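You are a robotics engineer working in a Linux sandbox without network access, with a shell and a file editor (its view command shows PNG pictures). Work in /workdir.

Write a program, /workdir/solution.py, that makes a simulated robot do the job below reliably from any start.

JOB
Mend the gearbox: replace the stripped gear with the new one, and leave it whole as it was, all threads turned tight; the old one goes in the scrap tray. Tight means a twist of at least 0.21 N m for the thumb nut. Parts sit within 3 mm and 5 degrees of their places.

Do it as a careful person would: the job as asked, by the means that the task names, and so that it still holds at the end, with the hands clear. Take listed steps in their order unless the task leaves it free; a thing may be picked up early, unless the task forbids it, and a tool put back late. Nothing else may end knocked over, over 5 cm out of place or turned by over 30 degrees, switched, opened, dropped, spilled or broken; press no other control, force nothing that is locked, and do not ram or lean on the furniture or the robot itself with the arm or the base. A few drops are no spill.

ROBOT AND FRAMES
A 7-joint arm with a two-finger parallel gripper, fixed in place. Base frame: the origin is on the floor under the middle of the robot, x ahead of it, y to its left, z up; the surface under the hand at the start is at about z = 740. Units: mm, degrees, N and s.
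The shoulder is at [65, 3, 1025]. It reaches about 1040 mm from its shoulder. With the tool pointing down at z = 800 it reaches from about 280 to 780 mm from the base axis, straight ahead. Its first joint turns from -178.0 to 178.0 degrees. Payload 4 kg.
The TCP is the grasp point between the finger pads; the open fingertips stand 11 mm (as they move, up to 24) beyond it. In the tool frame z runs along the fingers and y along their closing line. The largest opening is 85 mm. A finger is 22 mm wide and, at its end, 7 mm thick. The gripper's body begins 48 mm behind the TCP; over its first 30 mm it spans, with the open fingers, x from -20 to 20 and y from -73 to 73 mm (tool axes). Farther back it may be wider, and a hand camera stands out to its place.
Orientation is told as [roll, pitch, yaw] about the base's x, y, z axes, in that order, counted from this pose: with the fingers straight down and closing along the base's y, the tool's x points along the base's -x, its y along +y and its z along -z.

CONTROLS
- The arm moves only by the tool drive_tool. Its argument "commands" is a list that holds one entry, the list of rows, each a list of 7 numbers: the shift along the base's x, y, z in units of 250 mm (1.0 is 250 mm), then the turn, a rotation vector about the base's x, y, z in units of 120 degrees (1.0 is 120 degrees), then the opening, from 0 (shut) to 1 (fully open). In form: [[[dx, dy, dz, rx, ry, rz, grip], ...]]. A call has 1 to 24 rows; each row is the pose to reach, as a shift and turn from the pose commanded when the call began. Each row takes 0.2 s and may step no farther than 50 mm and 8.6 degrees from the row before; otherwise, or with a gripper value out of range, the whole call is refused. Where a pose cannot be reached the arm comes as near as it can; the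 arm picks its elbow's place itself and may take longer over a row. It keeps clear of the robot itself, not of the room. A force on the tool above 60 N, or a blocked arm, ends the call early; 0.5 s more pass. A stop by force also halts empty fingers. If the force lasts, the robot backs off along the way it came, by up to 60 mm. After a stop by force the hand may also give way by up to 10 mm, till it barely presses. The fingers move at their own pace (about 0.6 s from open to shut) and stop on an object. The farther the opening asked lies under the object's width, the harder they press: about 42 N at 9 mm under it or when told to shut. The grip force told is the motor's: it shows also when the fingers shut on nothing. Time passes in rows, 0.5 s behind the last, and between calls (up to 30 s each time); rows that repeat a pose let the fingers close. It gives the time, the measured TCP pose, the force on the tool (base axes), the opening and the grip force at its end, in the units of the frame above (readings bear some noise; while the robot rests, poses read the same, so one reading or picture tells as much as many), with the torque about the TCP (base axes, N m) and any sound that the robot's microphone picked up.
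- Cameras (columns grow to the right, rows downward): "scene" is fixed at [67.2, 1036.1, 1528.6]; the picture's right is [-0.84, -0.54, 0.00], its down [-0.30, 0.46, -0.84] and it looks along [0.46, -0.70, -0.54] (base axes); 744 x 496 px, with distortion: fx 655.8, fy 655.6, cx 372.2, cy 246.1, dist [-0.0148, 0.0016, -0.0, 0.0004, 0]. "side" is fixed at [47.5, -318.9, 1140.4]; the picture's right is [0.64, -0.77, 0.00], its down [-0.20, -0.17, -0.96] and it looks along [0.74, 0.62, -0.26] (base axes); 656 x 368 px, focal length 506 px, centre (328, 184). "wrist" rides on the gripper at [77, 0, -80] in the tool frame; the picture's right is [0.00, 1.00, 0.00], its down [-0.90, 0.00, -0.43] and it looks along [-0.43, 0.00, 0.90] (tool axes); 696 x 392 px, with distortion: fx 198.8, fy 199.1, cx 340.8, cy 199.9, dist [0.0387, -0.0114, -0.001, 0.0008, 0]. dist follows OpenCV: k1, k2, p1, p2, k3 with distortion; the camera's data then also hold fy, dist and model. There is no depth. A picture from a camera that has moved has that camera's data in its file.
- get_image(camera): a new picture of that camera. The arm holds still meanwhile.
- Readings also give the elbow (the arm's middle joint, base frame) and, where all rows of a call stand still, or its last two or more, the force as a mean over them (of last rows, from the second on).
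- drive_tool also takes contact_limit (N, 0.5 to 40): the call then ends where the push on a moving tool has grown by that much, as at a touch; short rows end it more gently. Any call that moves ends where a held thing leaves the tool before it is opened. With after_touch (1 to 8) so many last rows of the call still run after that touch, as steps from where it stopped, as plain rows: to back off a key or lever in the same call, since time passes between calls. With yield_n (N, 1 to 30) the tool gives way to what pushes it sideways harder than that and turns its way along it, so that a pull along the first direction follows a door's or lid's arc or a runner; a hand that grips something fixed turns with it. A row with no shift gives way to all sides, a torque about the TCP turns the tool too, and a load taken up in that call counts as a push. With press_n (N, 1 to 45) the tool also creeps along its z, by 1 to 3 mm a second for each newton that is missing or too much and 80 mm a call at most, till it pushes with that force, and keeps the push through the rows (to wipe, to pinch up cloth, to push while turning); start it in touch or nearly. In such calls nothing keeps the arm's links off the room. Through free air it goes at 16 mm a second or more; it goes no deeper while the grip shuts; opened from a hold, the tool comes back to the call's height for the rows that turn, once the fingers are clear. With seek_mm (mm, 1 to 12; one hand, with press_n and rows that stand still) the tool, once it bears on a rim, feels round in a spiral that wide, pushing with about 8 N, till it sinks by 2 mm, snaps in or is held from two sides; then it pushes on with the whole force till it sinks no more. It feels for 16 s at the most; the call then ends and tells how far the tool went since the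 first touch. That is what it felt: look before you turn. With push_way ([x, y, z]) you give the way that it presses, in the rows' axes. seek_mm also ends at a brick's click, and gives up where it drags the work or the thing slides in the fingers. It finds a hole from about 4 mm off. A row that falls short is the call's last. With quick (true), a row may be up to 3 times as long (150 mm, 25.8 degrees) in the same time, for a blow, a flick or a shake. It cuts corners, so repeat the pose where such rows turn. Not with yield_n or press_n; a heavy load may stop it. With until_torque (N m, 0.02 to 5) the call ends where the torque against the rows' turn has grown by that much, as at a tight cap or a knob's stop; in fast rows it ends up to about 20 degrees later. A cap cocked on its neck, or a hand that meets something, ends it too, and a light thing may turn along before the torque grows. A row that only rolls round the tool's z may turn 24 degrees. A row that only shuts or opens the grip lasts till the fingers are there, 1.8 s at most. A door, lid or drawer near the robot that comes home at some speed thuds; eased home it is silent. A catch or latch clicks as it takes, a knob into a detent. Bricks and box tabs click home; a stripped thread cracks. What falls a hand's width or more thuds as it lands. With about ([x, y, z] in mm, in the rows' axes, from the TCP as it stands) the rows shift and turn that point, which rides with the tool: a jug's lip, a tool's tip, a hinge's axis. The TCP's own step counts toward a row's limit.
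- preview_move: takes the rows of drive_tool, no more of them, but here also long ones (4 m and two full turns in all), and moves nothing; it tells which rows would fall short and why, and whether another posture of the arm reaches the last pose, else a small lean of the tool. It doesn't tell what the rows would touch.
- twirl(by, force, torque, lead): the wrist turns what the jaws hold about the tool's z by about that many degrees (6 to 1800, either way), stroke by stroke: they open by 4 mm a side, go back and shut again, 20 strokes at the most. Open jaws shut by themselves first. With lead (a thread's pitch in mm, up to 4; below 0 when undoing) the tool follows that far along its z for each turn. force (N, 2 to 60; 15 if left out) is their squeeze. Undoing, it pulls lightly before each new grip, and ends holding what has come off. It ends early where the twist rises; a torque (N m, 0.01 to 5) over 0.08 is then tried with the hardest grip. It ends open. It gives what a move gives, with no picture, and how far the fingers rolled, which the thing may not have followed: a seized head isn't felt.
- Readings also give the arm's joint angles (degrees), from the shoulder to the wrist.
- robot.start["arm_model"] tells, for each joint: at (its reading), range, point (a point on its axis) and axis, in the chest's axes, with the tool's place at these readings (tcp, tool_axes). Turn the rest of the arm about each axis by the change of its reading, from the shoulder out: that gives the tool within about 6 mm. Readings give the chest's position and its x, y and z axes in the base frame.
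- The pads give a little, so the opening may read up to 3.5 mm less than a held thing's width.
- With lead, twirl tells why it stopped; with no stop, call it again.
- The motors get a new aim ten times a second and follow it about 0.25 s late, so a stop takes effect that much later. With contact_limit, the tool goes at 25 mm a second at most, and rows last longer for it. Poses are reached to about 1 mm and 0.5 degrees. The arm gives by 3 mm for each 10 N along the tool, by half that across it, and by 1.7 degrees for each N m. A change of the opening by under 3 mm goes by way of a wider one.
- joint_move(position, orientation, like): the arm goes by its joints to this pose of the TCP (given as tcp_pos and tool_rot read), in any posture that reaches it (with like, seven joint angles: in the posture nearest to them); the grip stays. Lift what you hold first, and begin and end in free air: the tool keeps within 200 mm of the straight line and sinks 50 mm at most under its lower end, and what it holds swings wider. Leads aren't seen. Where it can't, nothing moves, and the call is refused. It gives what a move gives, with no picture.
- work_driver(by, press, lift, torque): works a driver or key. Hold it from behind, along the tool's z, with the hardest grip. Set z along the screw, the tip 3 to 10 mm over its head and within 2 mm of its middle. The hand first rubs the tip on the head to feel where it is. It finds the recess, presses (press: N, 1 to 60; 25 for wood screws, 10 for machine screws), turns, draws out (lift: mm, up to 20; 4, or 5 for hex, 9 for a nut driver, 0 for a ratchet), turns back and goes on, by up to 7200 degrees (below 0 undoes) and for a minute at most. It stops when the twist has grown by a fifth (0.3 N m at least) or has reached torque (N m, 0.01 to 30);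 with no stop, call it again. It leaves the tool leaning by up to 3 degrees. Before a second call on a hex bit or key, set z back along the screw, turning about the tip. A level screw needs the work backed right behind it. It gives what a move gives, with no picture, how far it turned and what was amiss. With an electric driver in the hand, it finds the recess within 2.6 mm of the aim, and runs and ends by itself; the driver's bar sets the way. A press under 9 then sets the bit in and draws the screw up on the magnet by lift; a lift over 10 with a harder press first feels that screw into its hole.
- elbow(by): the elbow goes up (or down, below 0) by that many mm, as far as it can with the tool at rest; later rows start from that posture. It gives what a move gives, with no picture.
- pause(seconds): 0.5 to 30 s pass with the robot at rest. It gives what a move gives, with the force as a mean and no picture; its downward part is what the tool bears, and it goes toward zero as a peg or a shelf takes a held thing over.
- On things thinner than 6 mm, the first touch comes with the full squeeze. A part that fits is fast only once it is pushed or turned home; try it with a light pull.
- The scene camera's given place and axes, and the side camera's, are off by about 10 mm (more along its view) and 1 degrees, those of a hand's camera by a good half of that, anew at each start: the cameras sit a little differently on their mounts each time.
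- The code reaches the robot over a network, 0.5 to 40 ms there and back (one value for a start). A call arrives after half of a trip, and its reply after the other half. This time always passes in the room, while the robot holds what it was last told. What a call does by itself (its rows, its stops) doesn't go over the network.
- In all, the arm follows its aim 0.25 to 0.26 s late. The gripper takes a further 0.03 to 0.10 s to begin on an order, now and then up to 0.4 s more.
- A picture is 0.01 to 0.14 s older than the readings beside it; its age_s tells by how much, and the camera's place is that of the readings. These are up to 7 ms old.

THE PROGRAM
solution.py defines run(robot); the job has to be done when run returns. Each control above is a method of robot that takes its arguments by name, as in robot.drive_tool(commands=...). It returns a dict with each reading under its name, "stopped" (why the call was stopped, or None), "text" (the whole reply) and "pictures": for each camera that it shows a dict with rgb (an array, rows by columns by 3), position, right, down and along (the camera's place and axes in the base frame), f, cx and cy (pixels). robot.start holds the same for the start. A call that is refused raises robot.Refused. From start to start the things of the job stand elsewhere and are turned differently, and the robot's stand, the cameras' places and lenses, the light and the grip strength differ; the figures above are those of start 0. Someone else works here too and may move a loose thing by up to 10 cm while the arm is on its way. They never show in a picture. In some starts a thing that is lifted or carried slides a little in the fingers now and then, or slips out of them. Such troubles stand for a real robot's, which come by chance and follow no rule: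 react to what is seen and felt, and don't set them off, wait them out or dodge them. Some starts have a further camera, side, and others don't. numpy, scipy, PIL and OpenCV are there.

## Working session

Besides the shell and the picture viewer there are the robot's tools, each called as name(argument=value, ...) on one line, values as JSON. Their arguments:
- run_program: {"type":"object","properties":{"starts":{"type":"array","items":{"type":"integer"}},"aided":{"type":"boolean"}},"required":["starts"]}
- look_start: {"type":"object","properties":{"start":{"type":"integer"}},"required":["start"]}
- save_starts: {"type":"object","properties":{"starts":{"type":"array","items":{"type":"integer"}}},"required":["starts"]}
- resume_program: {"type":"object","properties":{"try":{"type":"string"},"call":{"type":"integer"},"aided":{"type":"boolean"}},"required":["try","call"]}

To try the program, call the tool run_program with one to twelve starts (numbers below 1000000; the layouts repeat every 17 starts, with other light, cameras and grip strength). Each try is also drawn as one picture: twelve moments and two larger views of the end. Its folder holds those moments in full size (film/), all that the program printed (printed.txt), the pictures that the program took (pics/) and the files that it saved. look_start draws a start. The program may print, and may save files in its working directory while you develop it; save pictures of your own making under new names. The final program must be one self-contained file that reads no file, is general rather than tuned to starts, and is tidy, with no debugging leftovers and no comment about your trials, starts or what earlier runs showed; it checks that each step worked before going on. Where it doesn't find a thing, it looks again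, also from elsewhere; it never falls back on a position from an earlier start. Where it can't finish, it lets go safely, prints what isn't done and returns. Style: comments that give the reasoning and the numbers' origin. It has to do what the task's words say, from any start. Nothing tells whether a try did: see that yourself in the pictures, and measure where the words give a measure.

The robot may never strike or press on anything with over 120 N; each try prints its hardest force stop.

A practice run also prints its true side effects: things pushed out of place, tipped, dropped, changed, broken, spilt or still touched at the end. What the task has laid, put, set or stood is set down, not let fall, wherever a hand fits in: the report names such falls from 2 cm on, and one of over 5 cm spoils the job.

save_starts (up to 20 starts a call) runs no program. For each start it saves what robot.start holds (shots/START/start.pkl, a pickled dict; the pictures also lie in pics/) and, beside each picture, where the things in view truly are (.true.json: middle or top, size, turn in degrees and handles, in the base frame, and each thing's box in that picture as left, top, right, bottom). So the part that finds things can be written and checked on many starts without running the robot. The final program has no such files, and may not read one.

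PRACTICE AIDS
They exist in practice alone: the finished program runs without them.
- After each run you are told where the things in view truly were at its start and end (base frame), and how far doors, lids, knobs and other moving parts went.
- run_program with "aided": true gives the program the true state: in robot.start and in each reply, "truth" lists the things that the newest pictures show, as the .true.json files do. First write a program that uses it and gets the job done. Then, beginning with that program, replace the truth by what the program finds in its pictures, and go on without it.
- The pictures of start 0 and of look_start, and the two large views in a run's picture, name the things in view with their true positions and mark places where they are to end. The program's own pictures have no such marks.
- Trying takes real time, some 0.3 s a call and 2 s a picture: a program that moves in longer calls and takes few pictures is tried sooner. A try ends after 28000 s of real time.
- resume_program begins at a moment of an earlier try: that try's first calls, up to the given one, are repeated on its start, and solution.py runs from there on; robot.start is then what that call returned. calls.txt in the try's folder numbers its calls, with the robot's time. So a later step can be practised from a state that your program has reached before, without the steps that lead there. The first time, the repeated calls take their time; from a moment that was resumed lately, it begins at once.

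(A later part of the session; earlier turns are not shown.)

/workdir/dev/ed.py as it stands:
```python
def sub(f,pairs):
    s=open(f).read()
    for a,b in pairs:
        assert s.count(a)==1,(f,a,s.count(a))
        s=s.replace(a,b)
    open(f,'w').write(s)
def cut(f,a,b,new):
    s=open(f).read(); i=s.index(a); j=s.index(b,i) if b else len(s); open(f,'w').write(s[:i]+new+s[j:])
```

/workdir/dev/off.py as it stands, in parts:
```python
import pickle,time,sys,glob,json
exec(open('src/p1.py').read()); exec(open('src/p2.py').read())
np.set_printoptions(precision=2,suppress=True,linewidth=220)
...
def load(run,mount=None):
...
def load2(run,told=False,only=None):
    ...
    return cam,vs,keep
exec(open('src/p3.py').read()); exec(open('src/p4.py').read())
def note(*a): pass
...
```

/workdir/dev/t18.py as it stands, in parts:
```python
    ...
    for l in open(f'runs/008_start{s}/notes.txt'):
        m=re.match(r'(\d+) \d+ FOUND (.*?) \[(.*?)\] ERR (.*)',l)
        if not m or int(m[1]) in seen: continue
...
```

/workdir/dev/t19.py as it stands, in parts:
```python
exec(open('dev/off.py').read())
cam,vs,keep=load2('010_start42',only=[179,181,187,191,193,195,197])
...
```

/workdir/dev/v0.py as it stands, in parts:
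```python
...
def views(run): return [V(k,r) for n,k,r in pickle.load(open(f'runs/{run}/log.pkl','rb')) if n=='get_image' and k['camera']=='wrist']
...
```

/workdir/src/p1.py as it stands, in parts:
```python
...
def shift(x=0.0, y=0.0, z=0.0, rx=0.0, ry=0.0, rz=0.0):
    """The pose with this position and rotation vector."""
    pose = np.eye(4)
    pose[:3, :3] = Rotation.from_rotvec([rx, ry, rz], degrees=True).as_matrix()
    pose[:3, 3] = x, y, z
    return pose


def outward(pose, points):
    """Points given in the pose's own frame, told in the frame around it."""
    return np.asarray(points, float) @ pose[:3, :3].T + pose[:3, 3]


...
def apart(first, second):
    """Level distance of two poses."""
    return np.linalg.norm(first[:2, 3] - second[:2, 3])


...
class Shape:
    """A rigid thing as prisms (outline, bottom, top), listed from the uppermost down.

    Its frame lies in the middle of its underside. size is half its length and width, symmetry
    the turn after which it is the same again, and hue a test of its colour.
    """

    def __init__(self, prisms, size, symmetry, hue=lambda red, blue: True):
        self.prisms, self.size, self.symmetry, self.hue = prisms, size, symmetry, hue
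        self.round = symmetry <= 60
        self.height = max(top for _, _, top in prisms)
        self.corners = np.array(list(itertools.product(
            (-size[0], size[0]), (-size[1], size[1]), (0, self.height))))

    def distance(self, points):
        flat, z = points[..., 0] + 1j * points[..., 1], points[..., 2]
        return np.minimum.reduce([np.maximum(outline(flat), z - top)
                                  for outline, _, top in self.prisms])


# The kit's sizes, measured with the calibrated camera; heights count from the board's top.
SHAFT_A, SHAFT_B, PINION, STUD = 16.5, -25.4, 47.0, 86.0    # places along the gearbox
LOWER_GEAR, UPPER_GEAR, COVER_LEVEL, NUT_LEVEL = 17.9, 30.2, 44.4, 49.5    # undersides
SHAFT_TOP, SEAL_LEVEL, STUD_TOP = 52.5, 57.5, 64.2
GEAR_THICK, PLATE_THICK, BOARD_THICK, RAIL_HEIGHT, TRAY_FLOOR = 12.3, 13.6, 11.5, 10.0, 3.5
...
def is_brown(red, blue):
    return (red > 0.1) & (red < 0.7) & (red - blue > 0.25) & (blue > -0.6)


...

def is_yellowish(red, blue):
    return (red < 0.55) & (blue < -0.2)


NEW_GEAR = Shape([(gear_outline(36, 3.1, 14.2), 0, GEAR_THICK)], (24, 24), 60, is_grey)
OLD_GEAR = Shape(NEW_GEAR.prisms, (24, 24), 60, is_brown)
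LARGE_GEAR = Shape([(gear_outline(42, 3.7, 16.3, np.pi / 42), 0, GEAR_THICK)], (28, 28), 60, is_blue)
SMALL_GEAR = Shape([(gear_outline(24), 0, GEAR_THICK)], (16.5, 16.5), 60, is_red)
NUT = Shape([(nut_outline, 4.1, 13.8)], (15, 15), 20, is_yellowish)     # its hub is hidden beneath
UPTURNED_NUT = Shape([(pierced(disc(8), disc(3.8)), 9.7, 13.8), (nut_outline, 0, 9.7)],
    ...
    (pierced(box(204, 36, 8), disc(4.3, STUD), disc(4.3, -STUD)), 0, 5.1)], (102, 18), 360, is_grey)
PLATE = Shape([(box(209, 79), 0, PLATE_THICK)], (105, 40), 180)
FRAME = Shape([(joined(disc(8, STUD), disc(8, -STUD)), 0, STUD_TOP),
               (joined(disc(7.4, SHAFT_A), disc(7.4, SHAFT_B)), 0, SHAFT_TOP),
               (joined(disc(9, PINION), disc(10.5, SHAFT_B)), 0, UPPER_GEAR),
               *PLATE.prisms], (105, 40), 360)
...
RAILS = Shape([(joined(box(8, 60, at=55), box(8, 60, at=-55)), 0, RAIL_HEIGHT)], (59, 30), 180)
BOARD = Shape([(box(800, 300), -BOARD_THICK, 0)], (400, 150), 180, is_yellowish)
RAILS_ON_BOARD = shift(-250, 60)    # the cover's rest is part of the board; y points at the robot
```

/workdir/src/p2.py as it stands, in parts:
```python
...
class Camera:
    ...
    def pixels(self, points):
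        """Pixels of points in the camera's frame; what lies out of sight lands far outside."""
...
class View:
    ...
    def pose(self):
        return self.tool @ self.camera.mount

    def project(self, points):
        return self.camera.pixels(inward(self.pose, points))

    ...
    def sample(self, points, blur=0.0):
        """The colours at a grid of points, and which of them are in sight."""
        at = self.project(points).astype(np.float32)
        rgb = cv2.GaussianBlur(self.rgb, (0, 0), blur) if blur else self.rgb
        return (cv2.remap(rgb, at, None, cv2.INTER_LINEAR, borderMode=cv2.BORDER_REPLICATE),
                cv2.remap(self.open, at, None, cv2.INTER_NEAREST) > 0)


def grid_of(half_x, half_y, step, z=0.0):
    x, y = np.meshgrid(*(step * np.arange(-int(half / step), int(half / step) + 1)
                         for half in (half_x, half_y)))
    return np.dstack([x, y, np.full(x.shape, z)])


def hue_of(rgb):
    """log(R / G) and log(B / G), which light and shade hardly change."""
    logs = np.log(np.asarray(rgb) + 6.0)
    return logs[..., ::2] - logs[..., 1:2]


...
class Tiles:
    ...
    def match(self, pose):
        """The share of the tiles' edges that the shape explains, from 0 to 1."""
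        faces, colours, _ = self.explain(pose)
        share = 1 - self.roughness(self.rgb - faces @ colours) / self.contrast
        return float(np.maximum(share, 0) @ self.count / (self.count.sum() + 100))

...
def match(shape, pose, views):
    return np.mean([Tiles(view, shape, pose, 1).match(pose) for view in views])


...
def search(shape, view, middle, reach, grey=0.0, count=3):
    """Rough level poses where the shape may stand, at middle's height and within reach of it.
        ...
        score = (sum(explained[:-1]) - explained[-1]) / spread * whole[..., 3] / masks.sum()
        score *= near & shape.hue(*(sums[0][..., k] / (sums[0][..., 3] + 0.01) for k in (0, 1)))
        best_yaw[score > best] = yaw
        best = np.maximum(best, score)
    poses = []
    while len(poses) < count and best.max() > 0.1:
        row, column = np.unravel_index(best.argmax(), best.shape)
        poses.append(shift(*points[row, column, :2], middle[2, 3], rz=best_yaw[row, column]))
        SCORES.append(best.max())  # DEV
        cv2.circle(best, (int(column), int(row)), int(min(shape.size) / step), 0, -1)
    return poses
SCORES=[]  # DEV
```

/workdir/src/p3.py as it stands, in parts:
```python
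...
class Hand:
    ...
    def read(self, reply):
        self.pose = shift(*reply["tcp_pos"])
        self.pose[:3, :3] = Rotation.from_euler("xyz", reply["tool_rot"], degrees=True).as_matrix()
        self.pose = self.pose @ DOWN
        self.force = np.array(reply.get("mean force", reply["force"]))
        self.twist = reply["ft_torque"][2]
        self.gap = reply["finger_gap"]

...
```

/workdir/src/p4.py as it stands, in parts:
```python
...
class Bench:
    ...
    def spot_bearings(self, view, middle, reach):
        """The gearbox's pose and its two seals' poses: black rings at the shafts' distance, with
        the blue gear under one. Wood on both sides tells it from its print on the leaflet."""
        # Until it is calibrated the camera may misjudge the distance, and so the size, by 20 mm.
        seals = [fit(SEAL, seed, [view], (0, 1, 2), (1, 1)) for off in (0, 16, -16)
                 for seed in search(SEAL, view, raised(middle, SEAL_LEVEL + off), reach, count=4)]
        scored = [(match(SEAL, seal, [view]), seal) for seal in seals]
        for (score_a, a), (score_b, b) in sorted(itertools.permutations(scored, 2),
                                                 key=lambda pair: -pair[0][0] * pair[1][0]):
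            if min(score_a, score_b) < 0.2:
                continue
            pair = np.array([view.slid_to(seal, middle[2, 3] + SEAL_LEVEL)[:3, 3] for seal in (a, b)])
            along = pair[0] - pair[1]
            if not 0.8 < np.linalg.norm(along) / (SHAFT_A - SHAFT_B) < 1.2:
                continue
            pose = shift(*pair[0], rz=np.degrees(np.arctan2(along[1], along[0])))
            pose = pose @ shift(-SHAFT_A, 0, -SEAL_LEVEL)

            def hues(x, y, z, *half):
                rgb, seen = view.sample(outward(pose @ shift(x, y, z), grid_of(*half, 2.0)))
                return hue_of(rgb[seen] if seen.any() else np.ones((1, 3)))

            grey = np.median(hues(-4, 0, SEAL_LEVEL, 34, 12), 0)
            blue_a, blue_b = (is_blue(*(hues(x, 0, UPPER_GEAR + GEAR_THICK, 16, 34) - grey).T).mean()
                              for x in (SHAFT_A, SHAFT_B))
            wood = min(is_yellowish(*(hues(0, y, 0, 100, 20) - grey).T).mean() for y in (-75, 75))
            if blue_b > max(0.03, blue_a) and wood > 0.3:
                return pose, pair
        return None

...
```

View /workdir/pics/a.png

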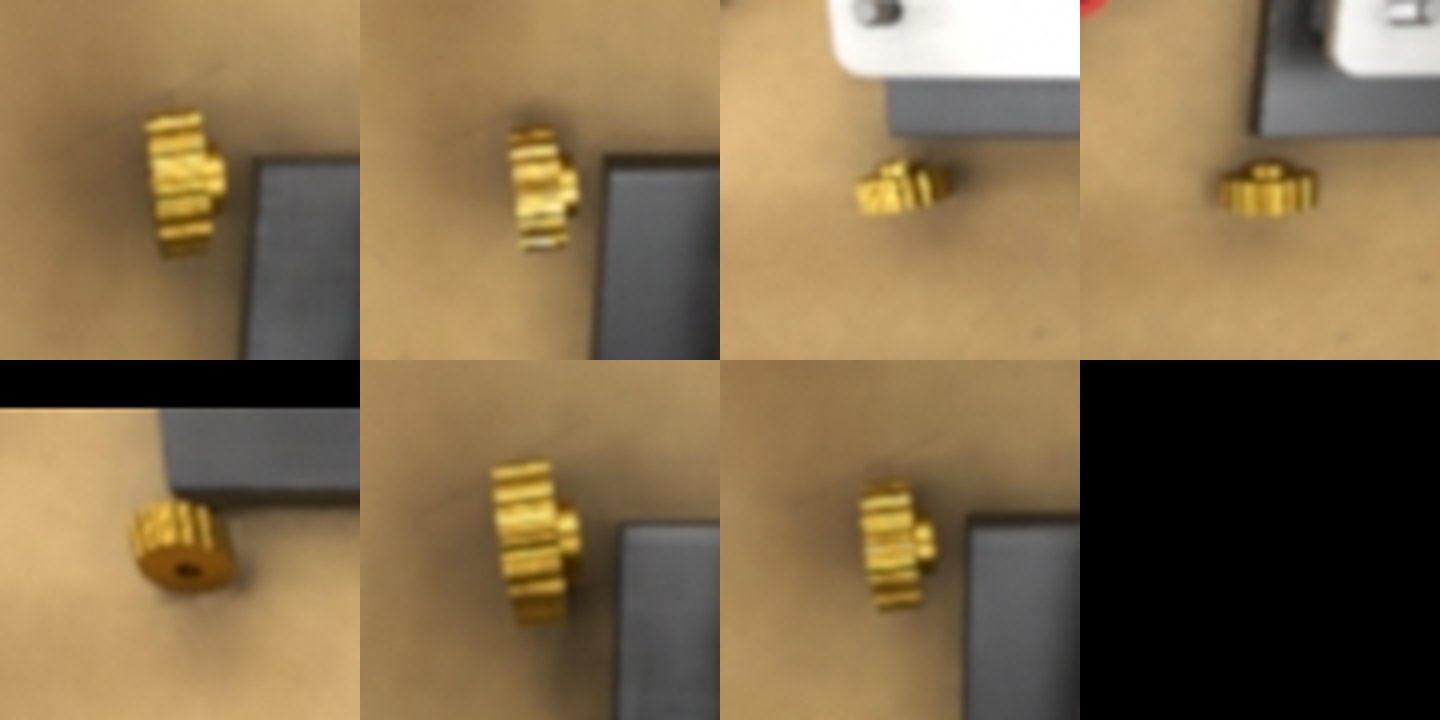

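```bash
cd /workdir; awk '($1>=640 && $1<=662) || ($1>=100 && $1<=112)' runs/010_start37/notes.txt | cut -c1-220 | grep -v candidate; python3 - <<'E'
import pickle
s=pickle.load(open('shots/0/start.pkl','rb')); print(s['arm_model']); print(s.keys())
E
sed -n 650,660p runs/010_start37/calls.txt | cut -c1-400
```

```text
100 180 drive 1 {} [ 639.6 -176.7  836.7   47.1    0.     0. ] miss [ 0.63 -0.1  -0.05  0.   -0.    0.01] F [-0.1  0.7  0.2] Tz 0.05 gap 39.10 
101 180 drive 1 {} [ 639.8 -176.2  837.1   47.1    0.     0. ] miss [ 0.08  0.1  -0.44  0.   -0.    0.01] F [0.   0.23 0.06] Tz -0.01 gap 29.20 
102 184 drive 11 {} [ 639.4  -176.1   836.7   282.5     0.24   -0.15] miss [ 0.22 -0.49 -0.04 -0.2   0.2  -0.39] F [-0.1  1.3  0.1] Tz -0.02 gap 28.00 
103 185 drive 3 {'contact_limit': 4} [ 639.3  -176.1   840.7   282.3     0.16   -0.27] miss [ 0.22 -0.55 -0.04 -0.28  0.08 -0.16] F [-0.2  0.3  0.5] Tz -0.04 gap 28.00 
104 186 drive 1 {'contact_limit': 8} [ 639.8  -176.8   845.1   282.3     0.16   -0.27] miss [-0.63 -0.14  0.48 -0.26  0.08 -0.15] F [ 0.4  0.1 -1. ] Tz 0.01 gap 28.00 
105 189 drive 9 {} [ 558.3  -179.8   807.5   237.3    -0.28   -0.06] miss [-1.06 -0.44  0.91 -0.16 -0.22 -0.1 ] F [-0.2 -0.2 -0.7] Tz 0.03 gap 28.00 
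106 191 drive 13 {'contact_limit': 3} [ 558.7  -179.8   789.4   237.3    -0.22    0.02] miss [-0.81 -0.08  0.   -0.05 -0.21 -0.09] F [ 0.  -0.1  0.1] Tz -0.02 gap 23.80 stopped in row 9: the force on the tool changed by 
106 191 ##   trouble: something lies where the thumb nut was to go
107 193 drive 5 {} [ 558.9  -179.9   789.4   237.3    -0.14   -0.03] miss [-0.78  0.14  0.   -0.05 -0.11 -0.09] F [-0.3  -0.03  0.39] Tz -0.02 gap 23.80 
108 194 drive 1 {} [ 558.9  -180.    789.4   237.3    -0.14   -0.03] miss [-0.08  0.05  0.   -0.   -0.   -0.  ] F [-0.11  0.25  0.3 ] Tz 0.03 gap 39.50 
109 195 drive 2 {} [ 559.1  -179.6   860.9   237.3    -0.19   -0.11] miss [ 0.36  0.01 -1.02 -0.1   0.   -0.  ] F [ 0.1 -1.  -0.2] Tz 0.04 gap 39.50 
110 197 drive 7 {} [ 558.7 -240.   859.   270.    -0.     0.1] miss [-0.04 -0.21  0.88  0.1  -0.   -0.  ] F [ 0.1  -0.24  0.04] Tz -0.03 gap 85.00 
112 198 drive 4 {} [ 558.4 -179.3  859.8  270.     0.     0.1] miss [ 0.66 -0.51  0.08  0.1  -0.   -0.  ] F [-0.45  0.37  0.11] Tz 0.02 gap 85.00 
640 943 drive 5 {} [569.  -33.8 860.  270.1   0.    0. ] miss [-0.73  0.1  -0.12 -0.   -0.   -0.1 ] F [-0.23  0.47 -0.23] Tz 0.02 gap 85.20 
642 945 drive 4 {} [569.   26.1 861.1 270.1   0.    0. ] miss [-0.83  0.1  -1.22  0.   -0.   -0.1 ] F [0.44 0.9  0.1 ] Tz -0.03 gap 85.20 
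643 945   rested [0.5  0.52 0.48 0.66 0.66 0.63]
643 945 FOUND thumb nut [578.17  14.02 751.88  10.39   0.  ] ERR [0.17 0.02 0.78] yaw -6.6 true tilt 180
643 945 grasp thumb nut 13.34 [578.17  14.02 778.08 320.39   0.     0.  ] 42.50
644 949 drive 8 {} [579.4   13.4  859.8  320.3    0.08  -0.06] miss [-1.34  0.31  0.08 -0.1  -0.    0.09] F [-0.5  0.6  0.2] Tz -0.01 gap 42.50 
645 950 drive 2 {} [579.    14.4  793.5  320.4    0.06   0.08] miss [-0.39  0.82  0.58  0.    0.1  -0.01] F [-0.1  1.1  0.3] Tz -0.02 gap 42.50 
646 951 drive 4 {'contact_limit': 5} [578.5   14.1  777.7  320.3    0.06   0.08] miss [-0.2   0.27  0.38 -0.    0.1   0.09] F [-0.2 -0.6  0.8] Tz 0.03 gap 42.50 
647 952 drive 1 {} [578.6   14.1  778.   320.3    0.06   0.08] miss [-0.25  0.3   0.04 -0.    0.09  0.08] F [-0.09  0.04  0.08] Tz 0.02 gap 29.60 
648 956 drive 13 {} [544.4   75.9  808.8  265.2    0.11   0.09] miss [ 0.36  0.32 -0.8   0.1  -0.   -0.25] F [-0.2  0.7  0. ] Tz -0.01 gap 29.60 
649 960 drive 13 {'contact_limit': 3} [544.    74.8  778.3  265.2    0.11   0.09] miss [-0.78  0.01 -0.    0.1  -0.   -0.24] F [-0.2  0.2  0.5] Tz 0.03 gap 29.60 stopped in row 13: the force on the tool changed by as muc
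650 960 drive 1 {} [544.    74.8  778.3  265.2    0.11   0.09] miss [-0.78  0.01 -0.    0.1  -0.   -0.24] F [ 0.16 -0.23 -0.01] Tz 0.02 gap 42.90 
651 962 drive 3 {} [543.9   75.6  859.9  265.2    0.11   0.09] miss [ 0.01 -0.16 -0.02  0.1  -0.   -0.24] F [ 0.5 -0.5  0.1] Tz 0.05 gap 42.90 
652 965 drive 12 {} [549.9   76.8  859.5  187.88  -2.66  19.92] miss [-0.02 -0.14  0.41  0.11 -0.1   0.03] F [-0.2 -0.1 -0.2] Tz 0.01 gap 49.80 
653 966 drive 2 {} [550.5   76.6  796.   187.88  -2.68  20.02] miss [ 0.13  0.14 -0.83  0.11 -0.2   0.03] F [-0.2 -0.7  0.5] Tz -0.03 gap 49.80 
654 967 drive 5 {'contact_limit': 5} [550.2   76.7  778.5  187.88  -2.66  19.92] miss [ 0.38 -0.    0.68  0.11 -0.1   0.03] F [-0.4  0.2  0.1] Tz 0.00 gap 49.80 
655 968 drive 1 {} [550.    76.5  779.2  187.9   -2.76  19.91] miss [-0.1   0.17  0.04  0.   -0.09  0.03] F [0.12 0.29 0.31] Tz -0.01 gap 27.70 
656 973 drive 18 {} [528.3   73.   860.   187.84   6.98 -49.11] miss [ 55.93   0.64 -13.47   0.09 -20.4    0.17] F [-0.5 -0.4 -0.5] Tz -0.03 gap 27.70 
656 973 ##   trouble: the arm fell short of its aim
657 974 drive 5 {} [528.6   73.2  860.3  187.79   6.88 -49.22] miss [ 0.44 -0.16  0.05 -0.1   0.1  -0.  ] F [-0.02 -0.01 -0.59] Tz 0.02 gap 27.70 
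658 979 drive 16 {} [557.9   21.6  807.6  277.68 -19.93  -2.59] miss [ 0.2  -0.44  1.32  0.1  -0.1  -0.05] F [ 0.4  0.  -1.4] Tz 0.05 gap 27.70 
659 982 drive 13 {'contact_limit': 3} [558.7   21.9  779.4  277.6  -19.92  -2.66] miss [-0.04  0.44  0.01  0.03 -0.09  0.05] F [ 0.5  0.  -0.2] Tz 0.01 gap 27.70 stopped in row 13: the force on the tool changed by as muc
660 982 drive 1 {} [558.7   21.8  779.4  277.6  -19.92  -2.66] miss [-0.14  0.42  0.05  0.03 -0.09  0.05] F [-0.11  0.05  0.03] Tz -0.01 gap 50.20 
661 984 drive 3 {} [558.4   22.2  859.9  277.6  -19.82  -2.65] miss [ 0.27  0.18 -0.12  0.03  0.01  0.05] F [-0.1  0.6 -0.4] Tz 0.04 gap 50.20 
662 986 drive 7 {} [ 638.9 -151.5  858.4  270.    -0.    -0.2] miss [-1.18 -0.28  1.48 -0.2   0.   -0.  ] F [ 0.45 -0.41  0.31] Tz 0.00 gap 84.80 
{'at': [121.72, -41.94, 80.07, 87.22, 41.79, 98.61, 142.66], 'range': [[-175.0, 175.0], [-126.0, 126.0], [-175.0, 175.0], [2.0, 145.0], [-175.0, 175.0], [-117.0, 117.0], [-175.0, 175.0]], 'point': [[60.0, 0.0, -128.4], [64.6, 2.8, 0.0], [143.9, -113.4, 156.5], [214.4, -229.6, 317.2], [375.0, -101.5, 352.9], [458.2, -37.9, 368.9], [458.4, -37.7, 201.5]], 'axis': [[0.0, 0.0, 1.0], [-0.8507, -0.5257, 0.0], [-0.3513, 0.5685, -0.7439], [-0.5319, 0.5326, 0.6583], [-0.7866, -0.5987, -0.1512], [-0.6056, 0.7958, -0.0006], [-0.0016, -0.0004, 1.0]], 'slides': [False, False, False, False, False, False, False], 'tcp': [458.6, -37.6, 59.4], 'tool_axes': [[-1.0, 0.0013, -0.0015], [0.0013, 1.0, 0.0004], [0.0016, 0.0004, -1.0]]}
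dict_keys(['stopped', 'text', 'clock', 'tcp_pos', 'tool_rot', 'force', 'ft_torque', 'finger_gap', 'finger_force', 'joint angles', 'elbow', 'chest position', 'chest axes', 'pictures', 'arm_model'])
650 960.4 s drive_tool
651 961.7 s drive_tool
652 964.6 s drive_tool
653 965.5 s drive_tool
654 967.1 s drive_tool
655 968.0 s drive_tool
656 973.0 s drive_tool
657 974.5 s drive_tool
658 978.6 s drive_tool
659 981.6 s drive_tool
660 982.5 s drive_tool
```

```bash
cd /workdir; for s in 36 39; do echo == $s; grep -E "FOUND|grasp|##|plate" runs/010_start$s/notes.txt | grep -v -E "peck|insert" | cut -c1-150 | tail -34; done
```

```text
== 36
38 52 plate [639.98 -89.9  751.83  89.98   0.  ] moved [0.12 0.04 0.   0.01 0.  ] 0.51
40 56 FOUND scrap tray [694.11 121.3  751.13   0.7    0.  ] ERR [-0.89 -3.7  -0.37] yaw 0.7 true tilt 0
42 57 FOUND new gear [ 638.65 -297.69  756.92   20.48    0.  ] ERR [-0.35  3.31  5.07] yaw 0.5 true tilt 0
42 57 ## take off the thumb nut
46 64 plate [639.96 -89.77 751.83  90.02   0.  ] moved [ 0.01 -0.02  0.    0.03  0.  ] 0.50
112 196 FOUND thumb nut [ 559.58 -180.88  751.83   60.48    0.  ] ERR [0.58 0.12 0.73] yaw 6.5 true tilt 0
112 196 ## take off the thumb nut
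116 200 plate [639.82 -90.22 751.83  89.92   0.  ] moved [-0.45  0.13  0.   -0.09  0.  ] 0.51
182 331 FOUND thumb nut [559.7   -1.16 751.83 112.54   0.  ] ERR [ 0.7  -0.16  0.73] yaw 6.5 true tilt 0
182 331 ## take off the cover
186 335 plate [640.08 -90.22 751.83  89.82   0.  ] moved [-0.   -0.25  0.   -0.1   0.  ] 0.51
186 335 grasp cover 19.96 [640.12 -88.75 818.23 269.82  28.    -0.09] 50
193 346 ##   trouble: PRACTICE SLIP of the cover
203 360 FOUND cover [ 589.62 -124.69  761.27   92.85   24.45] ERR [0.91 0.29 0.23] yaw -0.1 true tilt 24
203 360 grasp cover 122.32 [ 578.86 -142.88  787.09  278.11   24.75  -21.78] 43
207 368 ##   trouble: the fingers shut to 0 mm, which is not the cover
213 373 FOUND cover [ 593.9  -133.61  761.52   89.9    33.46] ERR [ 0.29  0.41 -0.01] yaw -0.1 true tilt 33
213 373 grasp cover inf [ 579.3  -131.91  783.62   98.46   29.32  -30.69] 50
213 373 ##   trouble: there is no room to grip the cover
217 379 FOUND cover [ 593.73 -133.67  761.64   89.94   33.42] ERR [0.12 0.35 0.11] yaw -0.1 true tilt 33
217 379 grasp cover inf [ 579.14 -132.    783.76   98.5    29.36  -30.63] 50
217 379 ##   trouble: there is no room to grip the cover
221 384 FOUND cover [ 593.73 -133.76  761.28   89.89   33.53] ERR [ 0.11  0.27 -0.26] yaw -0.1 true tilt 33
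221 384 grasp cover inf [ 579.1  -132.02  783.36   98.47   29.23  -30.77] 50
221 384 ##   trouble: there is no room to grip the cover
225 390 FOUND cover [ 593.74 -133.69  761.34   89.85   33.72] ERR [ 0.1   0.34 -0.21] yaw -0.2 true tilt 33
225 390 grasp cover inf [ 579.04 -131.98  783.38   98.49   29.32  -30.95] 50
225 390 ##   trouble: there is no room to grip the cover
229 395 FOUND cover [ 593.69 -133.62  761.6    89.88   33.75] ERR [0.05 0.42 0.05] yaw -0.1 true tilt 33
229 395 grasp cover inf [ 578.97 -131.88  783.63   98.52   29.25  -30.97] 50
229 395 ##   trouble: there is no room to grip the cover
233 400 FOUND cover [ 593.74 -133.71  761.54   89.98   33.51] ERR [0.13 0.32 0.  ] yaw -0.0 true tilt 33
233 400 grasp cover inf [ 579.12 -131.99  783.63   98.56   29.28  -30.7 ] 50
233 400 ##   trouble: there is no room to grip the cover
== 39
386 602 FOUND cover [ 566.66 -278.07  761.76   89.82    0.  ] ERR [-0.34 -0.07  0.31] yaw -0.2 true tilt 0
386 602 grasp cover 0.00 [ 566.69 -267.07  781.29  269.82    0.      0.  ] 50
392 613 ##   trouble: PRACTICE SLIP of the cover
398 618 plate [639.66 -39.67 751.76  89.71   0.  ] moved [-0.15 -0.03  0.    0.01  0.  ] 0.56
406 632 FOUND cover [654.61 -67.77 796.93  89.82   0.  ] ERR [67.61 82.23 37.48] yaw -27.2 true tilt 29
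406 632 grasp cover 54.87 [ 654.5  -103.29  818.6   269.82   16.     -0.05] 50
410 639 ##   trouble: the fingers shut to 0 mm, which is not the cover
416 644 plate [719.35 -59.79 751.76  89.94   0.  ] moved [-19.77 -79.78   0.     0.24   0.  ] 0.61
420 648 plate [725.53 -60.77 751.76  89.94   0.  ] moved [-0.98 -6.19  0.   -0.    0.  ] 0.45
424 651 plate [726.23 -77.77 751.76  89.83   0.  ] moved [-17.   -0.7   0.   -0.1   0. ] 0.41
424 651 ##   trouble: the gearbox is no longer to be seen
428 655 plate [726.25 -83.29 751.76  89.83   0.  ] moved [-5.52 -0.04  0.   -0.    0.  ] 0.41
432 658 plate [726.08 -91.42 751.76  89.83   0.  ] moved [-8.13  0.16  0.   -0.01  0.  ] 0.41
436 662 plate [726.07 -89.87 751.76  89.88   0.  ] moved [1.55 0.01 0.   0.06 0.  ] 0.40
440 666 FOUND cover [655.02 -68.8  794.62  89.42   0.  ] ERR [68.02 81.2  35.17] yaw -27.6 true tilt 29
440 666 grasp cover 0.01 [655.13 -57.8  814.14 269.42   0.     0.  ] 50
444 674 ##   trouble: the fingers shut to 9 mm, which is not the cover
450 679 plate [ 726.24 -109.62  751.76   89.85    0.  ] moved [-19.75  -0.19   0.    -0.03   0.  ] 0.37
454 683 plate [ 725.94 -113.    751.76   89.85    0.  ] moved [-3.38  0.29  0.   -0.01  0.  ] 0.33
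462 694 FOUND cover [ 590.03 -148.29  751.76  116.15    0.  ] ERR [0.03 0.71 0.31] yaw 0.2 true tilt 0
462 694 grasp cover 38.31 [ 585.18 -138.42  777.29  296.15    0.      0.  ] 50
465 699 ##   trouble: the fingers met something on their way to the cover
470 704 plate [ 726.14 -115.81  751.76   89.83    0.  ] moved [-2.8  -0.2   0.   -0.02  0.  ] 0.34
474 708 FOUND cover [ 590.36 -148.38  751.76  116.05    0.  ] ERR [0.36 0.62 0.31] yaw 0.1 true tilt 0
474 708 grasp cover 36.16 [ 585.53 -138.5   777.29  296.05    0.      0.  ] 50
477 713 ##   trouble: the fingers met something on their way to the cover
482 717 plate [ 726.14 -120.98  751.76   89.89    0.  ] moved [-5.18 -0.01  0.    0.07  0.  ] 0.33
486 721 FOUND cover [ 590.09 -148.45  751.76  116.12    0.  ] ERR [0.09 0.55 0.31] yaw 0.1 true tilt 0
486 721 grasp cover 37.29 [ 585.25 -138.57  777.29  296.12    0.      0.  ] 50
489 727 ##   trouble: the fingers met something on their way to the cover
494 731 plate [ 726.3  -125.62  751.76   89.85    0.  ] moved [-4.64 -0.17  0.   -0.04  0.  ] 0.32
498 735 FOUND cover [ 589.93 -148.36  751.76  116.17    0.  ] ERR [-0.07  0.64  0.31] yaw 0.2 true tilt 0
498 735 grasp cover 38.53 [ 585.08 -138.49  777.29  296.17    0.      0.  ] 50
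501 740 ##   trouble: the fingers met something on their way to the cover
```

```bash
cd /workdir; cat > dev/t20.py <<'E'
import glob,re,numpy as np,collections
np.set_printoptions(precision=2,suppress=True,linewidth=200)
R=collections.defaultdict(list)
for f in sorted(glob.glob('runs/00[6-9]*/notes.txt')+glob.glob('runs/01*/notes.txt')):
    last=None
    for l in open(f):
        if 'candidate' in l: last=l
        if 'hold' in l: last=None
        if 'FOUND' in l and last and 'ERR' in l:
            a=[np.array(x.split(),float) for x in re.findall(r'\[(.*?)\]',last)]; e=[np.array(x.split(),float) for x in re.findall(r'\[(.*?)\]',l)]
            name=re.search(r'candidate (.*?) \[',last)[1]
            if len(a[1])==2 and abs(e[1]).max()<3: R[name,e[0][2]>765].append([a[1].mean(),a[1].min(),*a[2]])
            elif len(a[1])==2: print(f,l[:130].strip(),a[1],a[2])
            last=None
for k,v in sorted(R.items()):
    v=np.array(v); print(k,len(v),'mean',np.percentile(v[:,0],[0,5,50,100]),'min',v[:,1].min(),'red',np.percentile(v[:,2],[0,50,100]),'blue',np.percentile(v[:,3],[0,50,95,100]))
E
python3 dev/t20.py | grep -v "start3[12]/.*cover"
```

```text
Traceback (most recent call last):
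  File "/workdir/dev/t20.py", line 10, in <module>
    a=[np.array(x.split(),float) for x in re.findall(r'\[(.*?)\]',last)]; e=[np.array(x.split(),float) for x in re.findall(r'\[(.*?)\]',l)]
       ~~~~~~~~^^^^^^^^^^^^^^^^^
ValueError: could not convert string to float: 'np.float64(0.29)'
```

```bash
cd /workdir; sed -i "s/if 'candidate' in l: last=l/if 'candidate' in l: last=l.replace('np.float64(','').replace(')','').replace(',','')/" dev/t20.py; python3 dev/t20.py | grep -v "start3[12]/.*cover"
```

```text
runs/008_start1/notes.txt 253 431 FOUND stripped gear [689.26  24.58 766.48  91.04   7.84] ERR [-0.7  -1.58 -3.43] yaw 0.0 true tilt 0 [0.23 0.17] [ 0.24 -0.25]
runs/008_start1/notes.txt 270 456 FOUND stripped gear [745.52 225.81 751.65 136.85   0.  ] ERR [-0.48 -0.19 -4.2 ] yaw -0.2 true tilt 0 [0.57 0.59] [ 0.24 -0.23]
runs/008_start14/notes.txt 254 455 FOUND stripped gear [790.24 324.58 752.14  22.55   0.  ] ERR [ 0.24  0.58 -3.71] yaw 0.6 true tilt 0 [0.53 0.54] [ 0.23 -0.23]
runs/010_start39/notes.txt 200 360 FOUND cover [ 566.23 -282.42  761.76   89.62    0.  ] ERR [-0.77 -4.42  0.31] yaw -0.4 true tilt 0 [0.38 0.37] [ 0.02 -0.04]
runs/010_start39/notes.txt 406 632 FOUND cover [654.61 -67.77 796.93  89.82   0.  ] ERR [67.61 82.23 37.48] yaw -27.2 true tilt 29 [0.19 0.23] [ 0. -0.]
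runs/010_start39/notes.txt 440 666 FOUND cover [655.02 -68.8  794.62  89.42   0.  ] ERR [68.02 81.2  35.17] yaw -27.6 true tilt 29 [0.19 0.24] [ 0.   -0.01]
runs/010_start42/notes.txt 335 625 FOUND thumb nut [ 593.12 -347.27  746.15   41.46   48.89] ERR [  -1.44 -220.45   -7.31] yaw 2.5 true tilt 0 [0.21 0.24] [ 0.23 -0.45]
('cover', np.False_) 65 mean [0.55 0.62 0.7  0.78] min 0.54 red [0.01 0.02 0.05] blue [-0.09 -0.05 -0.04 -0.03]
('cover', np.True_) 19 mean [0.48 0.54 0.63 0.69] min 0.44 red [0.01 0.02 0.02] blue [-0.04 -0.04 -0.03 -0.03]
('large gear', np.False_) 44 mean [0.48 0.54 0.66 0.73] min 0.43 red [-1.01 -0.93 -0.82] blue [0.77 0.94 0.97 0.98]
('large gear', np.True_) 24 mean [0.45 0.46 0.51 0.65] min 0.37 red [-1.04 -0.98 -0.87] blue [0.93 0.95 0.96 0.97]
('new gear', np.False_) 28 mean [0.54 0.55 0.67 0.84] min 0.48 red [-0.01  0.01  0.03] blue [-0.05 -0.03 -0.01  0.  ]
('new gear', np.True_) 22 mean [0.45 0.47 0.54 0.72] min 0.44 red [0.   0.01 0.01] blue [-0.03 -0.02 -0.02 -0.01]
('scrap tray', np.False_) 45 mean [0.45 0.45 0.58 0.67] min 0.4 red [0.83 1.03 1.14] blue [-0.06 -0.04 -0.04 -0.04]
('small gear', np.False_) 44 mean [0.44 0.48 0.58 0.64] min 0.31 red [1.52 1.65 1.73] blue [-0.12 -0.07 -0.05 -0.05]
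('small gear', np.True_) 28 mean [0.29 0.3  0.37 0.42] min 0.22 red [1.62 1.69 1.81] blue [-0.08 -0.07 -0.04 -0.03]
('stripped gear', np.False_) 18 mean [0.49 0.55 0.6  0.64] min 0.47 red [0.22 0.25 0.29] blue [-0.27 -0.25 -0.23 -0.22]
('stripped gear', np.True_) 3 mean [0.33 0.33 0.33 0.34] min 0.29 red [0.23 0.24 0.24] blue [-0.26 -0.26 -0.25 -0.25]
('thumb nut', np.False_) 98 mean [0.21 0.46 0.59 0.71] min 0.19 red [-0.01  0.25  0.3 ] blue [-1.16 -1.06 -0.8  -0.59]
('thumb nut', np.True_) 27 mean [0.38 0.4  0.51 0.6 ] min 0.35 red [0.29 0.31 0.33] blue [-1.32 -1.21 -1.12 -1.1 ]
```

```bash
cd /workdir; cat > dev/t21.py <<'E'
import glob,re,numpy as np,collections
np.set_printoptions(precision=2,suppress=True,linewidth=200)
W=[]
for f in sorted(glob.glob('runs/00[6-9]*/notes.txt')+glob.glob('runs/01*/notes.txt')):
    last=None
    for l in open(f):
        if 'candidate' in l: last=l.replace('np.float64(','').replace(')','').replace(',','')
        if 'hold' in l: last=None
        if 'FOUND thumb' in l and last and 'ERR' in l:
            a=[np.array(x.split(),float) for x in re.findall(r'\[(.*?)\]',last)]
            if a[2].sum()>-0.68 or a[1].mean()<0.4: print(f[5:16],l[:125].strip(),a[1],a[2])
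            last=None
exec(open('dev/off.py').read())
for d in sorted(glob.glob('runs/009*')+glob.glob('runs/010*')):
    cam,vs,keep=load2(d[5:],only=[44,46]); v=list(vs.values())[-1]; g=keep['gearbox']
    strips = np.concatenate([grid_of(90, 2, 2.0, PLATE_THICK) + (0, y, 0) for y in (-34, 34)]); rgb, seen = v.sample(outward(g, strips)); grey=np.median(hue_of(rgb[seen]),0)
    rgb,seen=v.sample(outward(g,grid_of(100,25,3.0)+(0,85,0))); h=hue_of(rgb[seen])-grey
    print(d,np.median(h,0),np.percentile(h.sum(1),[1,50,99]))
E
python3 dev/t21.py
```

```text
008_start7/ 178 329 FOUND thumb nut [609.1   78.84 751.51  45.87   0.  ] ERR [0.1  0.84 0.51] yaw 6.9 true tilt 0 [0.56 0.66] [-0.01 -0.6 ]
008_start7/ 427 692 FOUND thumb nut [609.14  79.13 751.51  46.02   0.  ] ERR [0.14 1.13 0.51] yaw 7.0 true tilt 0 [0.47 0.64] [-0.01 -0.59]
008_start7/ 449 716 FOUND thumb nut [675.29  84.23 751.51  10.5    0.  ] ERR [0.29 1.23 0.51] yaw -6.5 true tilt 180 [0.52 0.56] [-0.01 -0.64]
008_start7/ 471 739 FOUND thumb nut [692.12  86.99 751.51  15.14   0.  ] ERR [ 0.12 -0.01  0.51] yaw 7.1 true tilt 0 [0.63 0.68] [-0.01 -0.62]
008_start7/ 493 764 FOUND thumb nut [656.13  79.62 751.51  -0.87   0.  ] ERR [0.13 0.62 0.51] yaw 7.1 true tilt 0 [0.52 0.57] [-0.01 -0.63]
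009_start22 698 1103 FOUND thumb nut [638.95  46.84 801.12  91.85   0.  ] ERR [-0.05  0.84  0.02] yaw 6.8 true tilt 0 [0.4  0.39] [ 0.31 -1.15]
009_start25 557 873 FOUND thumb nut [689.69  45.73 800.18  89.45   0.  ] ERR [-0.31 -0.27 -0.92] yaw 6.5 true tilt 0 [0.36 0.4 ] [ 0.31 -1.19]
009_start28 493 779 FOUND thumb nut [610.97 180.51 751.58  63.46   0.  ] ERR [-0.03 -0.49  0.48] yaw 6.5 true tilt 0 [0.62 0.77] [ 0.16 -0.83]
009_start28 589 927 FOUND thumb nut [690.26 145.9  799.72  89.47   0.  ] ERR [ 0.26 -0.1  -1.38] yaw 6.5 true tilt 0 [0.38 0.41] [ 0.31 -1.16]
010_start33 642 942 FOUND thumb nut [605.96 157.79 752.07  -0.8    0.  ] ERR [-0.04 -0.21  0.97] yaw 7.2 true tilt 0 [0.51 0.74] [ 0.17 -0.84]
010_start34 454 695 FOUND thumb nut [587.45 116.18 762.14  41.93  26.04] ERR [1.48 2.88 1.34] yaw 1.9 true tilt 127 [0.22 0.19] [ 0.29 -0.99]
010_start42 335 625 FOUND thumb nut [ 593.12 -347.27  746.15   41.46   48.89] ERR [  -1.44 -220.45   -7.31] yaw 2.5 true tilt 0 [0.21 0.24] [ 0.23 -0.45]
runs/009_start1 [ 0.19 -0.4 ] [-0.24 -0.22 -0.19]
runs/009_start20 [ 0.19 -0.41] [-0.25 -0.22 -0.18]
runs/009_start21 [ 0.18 -0.39] [-0.23 -0.21 -0.18]
runs/009_start22 [ 0.18 -0.4 ] [-0.24 -0.21 -0.19]
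runs/009_start23 [ 0.19 -0.41] [-0.25 -0.23 -0.19]
runs/009_start25 [ 0.18 -0.41] [-0.25 -0.23 -0.18]
runs/009_start26 [ 0.17 -0.39] [-0.24 -0.22 -0.19]
runs/009_start28 [ 0.18 -0.39] [-0.23 -0.21 -0.19]
runs/010_start29 [ 0.18 -0.41] [-0.25 -0.22 -0.2 ]
runs/010_start30 [ 0.19 -0.41] [-0.26 -0.22 -0.18]
runs/010_start31 [ 0.17 -0.39] [-0.24 -0.22 -0.19]
runs/010_start32 [ 0.18 -0.4 ] [-0.24 -0.22 -0.19]
runs/010_start33 [ 0.19 -0.4 ] [-0.24 -0.21 -0.19]
runs/010_start34 [ 0.18 -0.4 ] [-0.24 -0.22 -0.19]
runs/010_start36 [ 0.18 -0.41] [-0.25 -0.23 -0.2 ]
runs/010_start37 [ 0.18 -0.41] [-0.25 -0.23 -0.2 ]
runs/010_start39 [ 0.17 -0.39] [-0.24 -0.22 -0.2 ]
runs/010_start42 [ 0.19 -0.41] [-0.24 -0.22 -0.2 ]
```

```bash
cd /workdir; mkdir -p dev/bak && cp -r src dev/bak/src_010 && python3 - <<'E'
exec(open('dev/ed.py').read())
sub('src/p1.py',[
('''    Its frame lies in the middle of its underside. size is half its length and width, symmetry
    the turn after which it is the same again, and hue a test of its colour.
    """

    def __init__(self, prisms, size, symmetry, hue=lambda red, blue: True):
''','''    Its frame lies in the middle of its underside. size is half its length and width, symmetry
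    the turn after which it is the same again, hue a test of its colour, and hub the radius of a
    foot hidden beneath it.
    """

    def __init__(self, prisms, size, symmetry, hue=lambda red, blue: True, hub=0.0):
'''),
('''            (-size[0], size[0]), (-size[1], size[1]), (0, self.height))))

    def distance(self, points):
        flat, z = points[..., 0] + 1j * points[..., 1], points[..., 2]
        return np.minimum.reduce([np.maximum(outline(flat), z - top)
                                  for outline, _, top in self.prisms])
''','''            (-size[0], size[0]), (-size[1], size[1]), (0, self.height))))
        circles = [(size[0] - 0.5, z) for z in prisms[-1][1:]] + [(hub, 0)]
        self.hull = self.corners if not self.round else np.array(
            [(radius * np.cos(angle), radius * np.sin(angle), z)
             for radius, z in circles for angle in np.radians(range(0, 360, 10))])

    def distance(self, points):
        flat, z = points[..., 0] + 1j * points[..., 1], points[..., 2]
        return np.minimum.reduce([np.maximum(outline(flat), np.maximum(z - top, bottom - z))
                                  for outline, bottom, top in self.prisms])
'''),
('''    return (red > 0.1) & (red < 0.7) & (red - blue > 0.25) & (blue > -0.6)
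''','''    return (red > 0.1) & (red < 0.7) & (red - blue > 0.25) & (abs(red + blue - 0.05) < 0.17)
'''),
('''def is_yellowish(red, blue):
    return (red < 0.55) & (blue < -0.2)
''','''def is_wood(red, blue):
    return (red < 0.55) & (blue < -0.2)


def is_brass(red, blue):
    return (red > -0.2) & (red + blue < -0.38)
'''),
('''(15, 15), 20, is_yellowish)     # its hub is hidden beneath''','''(15, 15), 20, is_brass, hub=8)'''),
('''                     (15, 15), 20, is_yellowish)''','''                     (15, 15), 20, is_brass)'''),
('''(105, 40), 180)
FRAME''','''(105, 40), 180, is_grey)
FRAME'''),
('180, is_yellowish)','180, is_wood)'),
])
s=open('src/p4.py').read().replace('is_yellowish','is_wood'); open('src/p4.py','w').write(s)
sub('src/p2.py',[
('''        SCORES.append(best.max())  # DEV
''',''),
('''SCORES=[]  # DEV
''','''

def patches(shape, view, z, grey):
    """The patches of the shape's hue and size: their middles at height z, and their edge pixels."""
    hues = hue_of(cv2.GaussianBlur(view.rgb, (0, 0), 0.7)) - grey
    mask = cv2.medianBlur(view.open * shape.hue(hues[..., 0], hues[..., 1]), 3)
    for edge in cv2.findContours(mask, cv2.RETR_EXTERNAL, cv2.CHAIN_APPROX_NONE)[0]:
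        rays = view.camera.rays[edge[:, 0, 1], edge[:, 0, 0]] @ view.pose[:3, :3].T
        points = view.pose[:3, 3] + rays * (z - view.pose[2, 3]) / np.minimum(rays[:, 2:], -0.1)
        middle, radius = cv2.minEnclosingCircle(points[:, :2].astype(np.float32))
        if 0.75 < radius / shape.size[0] < 1.8:
            yield shift(*middle, z), edge[:, 0]


def fit_outline(shape, middle, views, edges):
    """A wheel's rough pose in any attitude, and the misfit in pixels. Its outline is convex, so
    it is enough to compare how far it and the patches reach in each direction."""
    angles = np.radians(range(0, 360, 15))
    ways = np.array([np.cos(angles), np.sin(angles)])
    reaches = np.concatenate([(edge @ ways).max(0) for edge in edges])

    def errors(values, start):
        points = outward(start @ shift(*values[:5]), shape.hull)
        # Blur makes a patch a little too wide or narrow all round.
        return np.append(np.concatenate([(view.project(points) @ ways).max(0) for view in views])
                         + values[5] - reaches, values[5])

    starts = [middle @ shift(rz=yaw) @ shift(ry=tilt) @ shift(z=-shape.height / 2)
              for yaw in range(0, 360, 60) for tilt in (40, 90, 140)]
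    best, start = min(((least_squares(errors, np.zeros(6), args=(start,), loss="soft_l1", f_scale=0.5), start)
                       for start in starts), key=lambda each: each[0].cost)
    return start @ shift(*best.x[:5]), abs(best.fun).mean()
''')])
E
cat > dev/t22.py <<'E'
exec(open('dev/off.py').read())
import re
SH={'thumb nut':NUT,'small gear':SMALL_GEAR,'large gear':LARGE_GEAR,'new gear':NEW_GEAR,'stripped gear':OLD_GEAR}
def greyof(run):
    cam,vs,keep=load2(run,only=[44,46]); v=list(vs.values())[-1]; g=keep['gearbox']
    strips = np.concatenate([grid_of(90, 2, 2.0, PLATE_THICK) + (0, y, 0) for y in (-34, 34)]); rgb, seen = v.sample(outward(g, strips)); return np.median(hue_of(rgb[seen]),0)
def test(run,n,name,grey):
    cam,vs,keep=load2(run,only=[n-2,n]); views=list(vs.values()); sh=SH[name]
    if len(views)<2: return
    T=[o for o in views[-1].truth if o['name'].replace('gearbox ','') in name and 'centre' in o]; got=False
    for (a,ea),(b,eb) in itertools.product(*[list(patches(sh,v,751.5+15,grey)) for v in views]):
        if apart(a,b)>35 or apart(b,views[-1].tool)>60: continue
        t=time.time(); p,e=fit_outline(sh,b,views,[ea,eb]); m=outward(p,(0,0,sh.height/2)); o=min(T,key=lambda o:np.linalg.norm(o['centre']-m)); got=True
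        print(run,n,name,'z',o['centre'][2],'err',m-o['centre'],'tilt %.0f true %d'%(np.degrees(np.arccos(p[2,2])),o['tilt']),'axis',p[:3,2],'misfit %.2f'%e,'%.1fs'%(time.time()-t))
    if not got: print(run,n,name,'none')
if __name__=='__main__':
    g=greyof('010_start42'); test('010_start42',181,'thumb nut',g); test('010_start42',197,'thumb nut',g)
    for run in ('010_start34','008_start7'):
        g=greyof(run)
        for l in open(f'runs/{run}/notes.txt'):
            m=re.match(r'(\d+) \d+ FOUND (.*?) \[',l)
            if m and m[2] in SH: test(run,int(m[1]),m[2],g)
E
python3 dev/t22.py
```

```text
010_start42 181 thumb nut z 765.0 err [ 0.7  -0.08 -0.36] tilt 83 true 90 axis [-0.99 -0.08  0.13] misfit 0.37 0.3s
010_start42 197 thumb nut z 765.0 err [ 0.16  0.09 -0.08] tilt 94 true 90 axis [-0.99 -0.14 -0.07] misfit 0.41 0.4s
010_start34 42 new gear none
010_start34 112 thumb nut z 758.0 err [ 0.27 -0.92  0.21] tilt 26 true 0 axis [-0.13  0.42  0.9 ] misfit 0.21 0.3s
010_start34 182 thumb nut z 758.0 err [-0.21  0.92  5.41] tilt 150 true 0 axis [ 0.23 -0.45 -0.86] misfit 0.28 0.3s
010_start34 216 small gear z 758.0 err [ 0.24 -0.42  0.27] tilt 29 true 0 axis [-0.26  0.42  0.87] misfit 0.31 0.3s
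010_start34 233 large gear z 758.0 err [ 0.5  -0.3   2.61] tilt 173 true 0 axis [-0.05  0.12 -0.99] misfit 0.36 0.4s
010_start34 258 stripped gear z 762.0 err [ 0.06 -0.4  -1.92] tilt 171 true 0 axis [-0.04  0.14 -0.99] misfit 0.45 0.4s
010_start34 266 new gear none
010_start34 286 new gear none
010_start34 306 new gear none
010_start34 314 large gear z 758.0 err [ 0.64 -0.21  2.81] tilt 8 true 0 axis [ 0.05 -0.14  0.99] misfit 0.35 0.4s
010_start34 334 large gear z 788.0 err [0.19 0.21 1.09] tilt 5 true 0 axis [-0.02 -0.09  1.  ] misfit 0.38 0.4s
010_start34 342 small gear z 758.0 err [ 0.2  -0.53  0.63] tilt 149 true 0 axis [-0.31 -0.42 -0.85] misfit 0.31 0.4s
010_start34 362 small gear z 788.0 err [0.14 0.49 1.78] tilt 176 true 0 axis [-0.04  0.06 -1.  ] misfit 0.35 0.4s
010_start34 418 thumb nut z 758.0 err [0.46 1.36 5.96] tilt 153 true 0 axis [ 0.04 -0.45 -0.89] misfit 0.24 0.5s
010_start34 454 thumb nut z 767.0 err [ 0.33 -0.17 -2.5 ] tilt 130 true 127 axis [ 0.37  0.68 -0.64] misfit 0.33 0.4s
010_start34 471 thumb nut z 758.0 err [-0.07  1.62 -0.11] tilt 17 true 180 axis [ 0.06 -0.28  0.96] misfit 0.34 0.5s
010_start34 503 thumb nut z 758.0 err [ 0.61 -0.82  2.49] tilt 32 true 0 axis [-0.25  0.47  0.84] misfit 0.26 0.3s
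010_start34 598 thumb nut z 808.0 err [ 0.08 -2.21 -1.68] tilt 22 true 0 axis [0.01 0.37 0.93] misfit 0.36 0.6s
010_start34 606 thumb nut z 758.0 err [-0.63  0.28  5.27] tilt 158 true 0 axis [ 0.36 -0.12 -0.93] misfit 0.26 0.4s
010_start34 626 thumb nut z 758.0 err [ 1.03 -0.3   3.21] tilt 32 true 0 axis [-0.23  0.47  0.85] misfit 0.26 0.3s
010_start34 646 thumb nut z 758.0 err [ 0.59 -0.8   2.33] tilt 29 true 0 axis [-0.17  0.46  0.87] misfit 0.26 0.3s
010_start34 733 thumb nut z 808.0 err [-0.07 -0.14  1.71] tilt 158 true 0 axis [-0.03 -0.37 -0.93] misfit 0.31 0.6sTraceback (most recent call last):
  File "/workdir/dev/t22.py", line 19, in <module>
    g=greyof(run)
  File "/workdir/dev/t22.py", line 5, in greyof
    cam,vs,keep=load2(run,only=[44,46]); v=list(vs.values())[-1]; g=keep['gearbox']
                                           ~~~~~~~~~~~~~~~~~^^^^
IndexError: list index out of range
```

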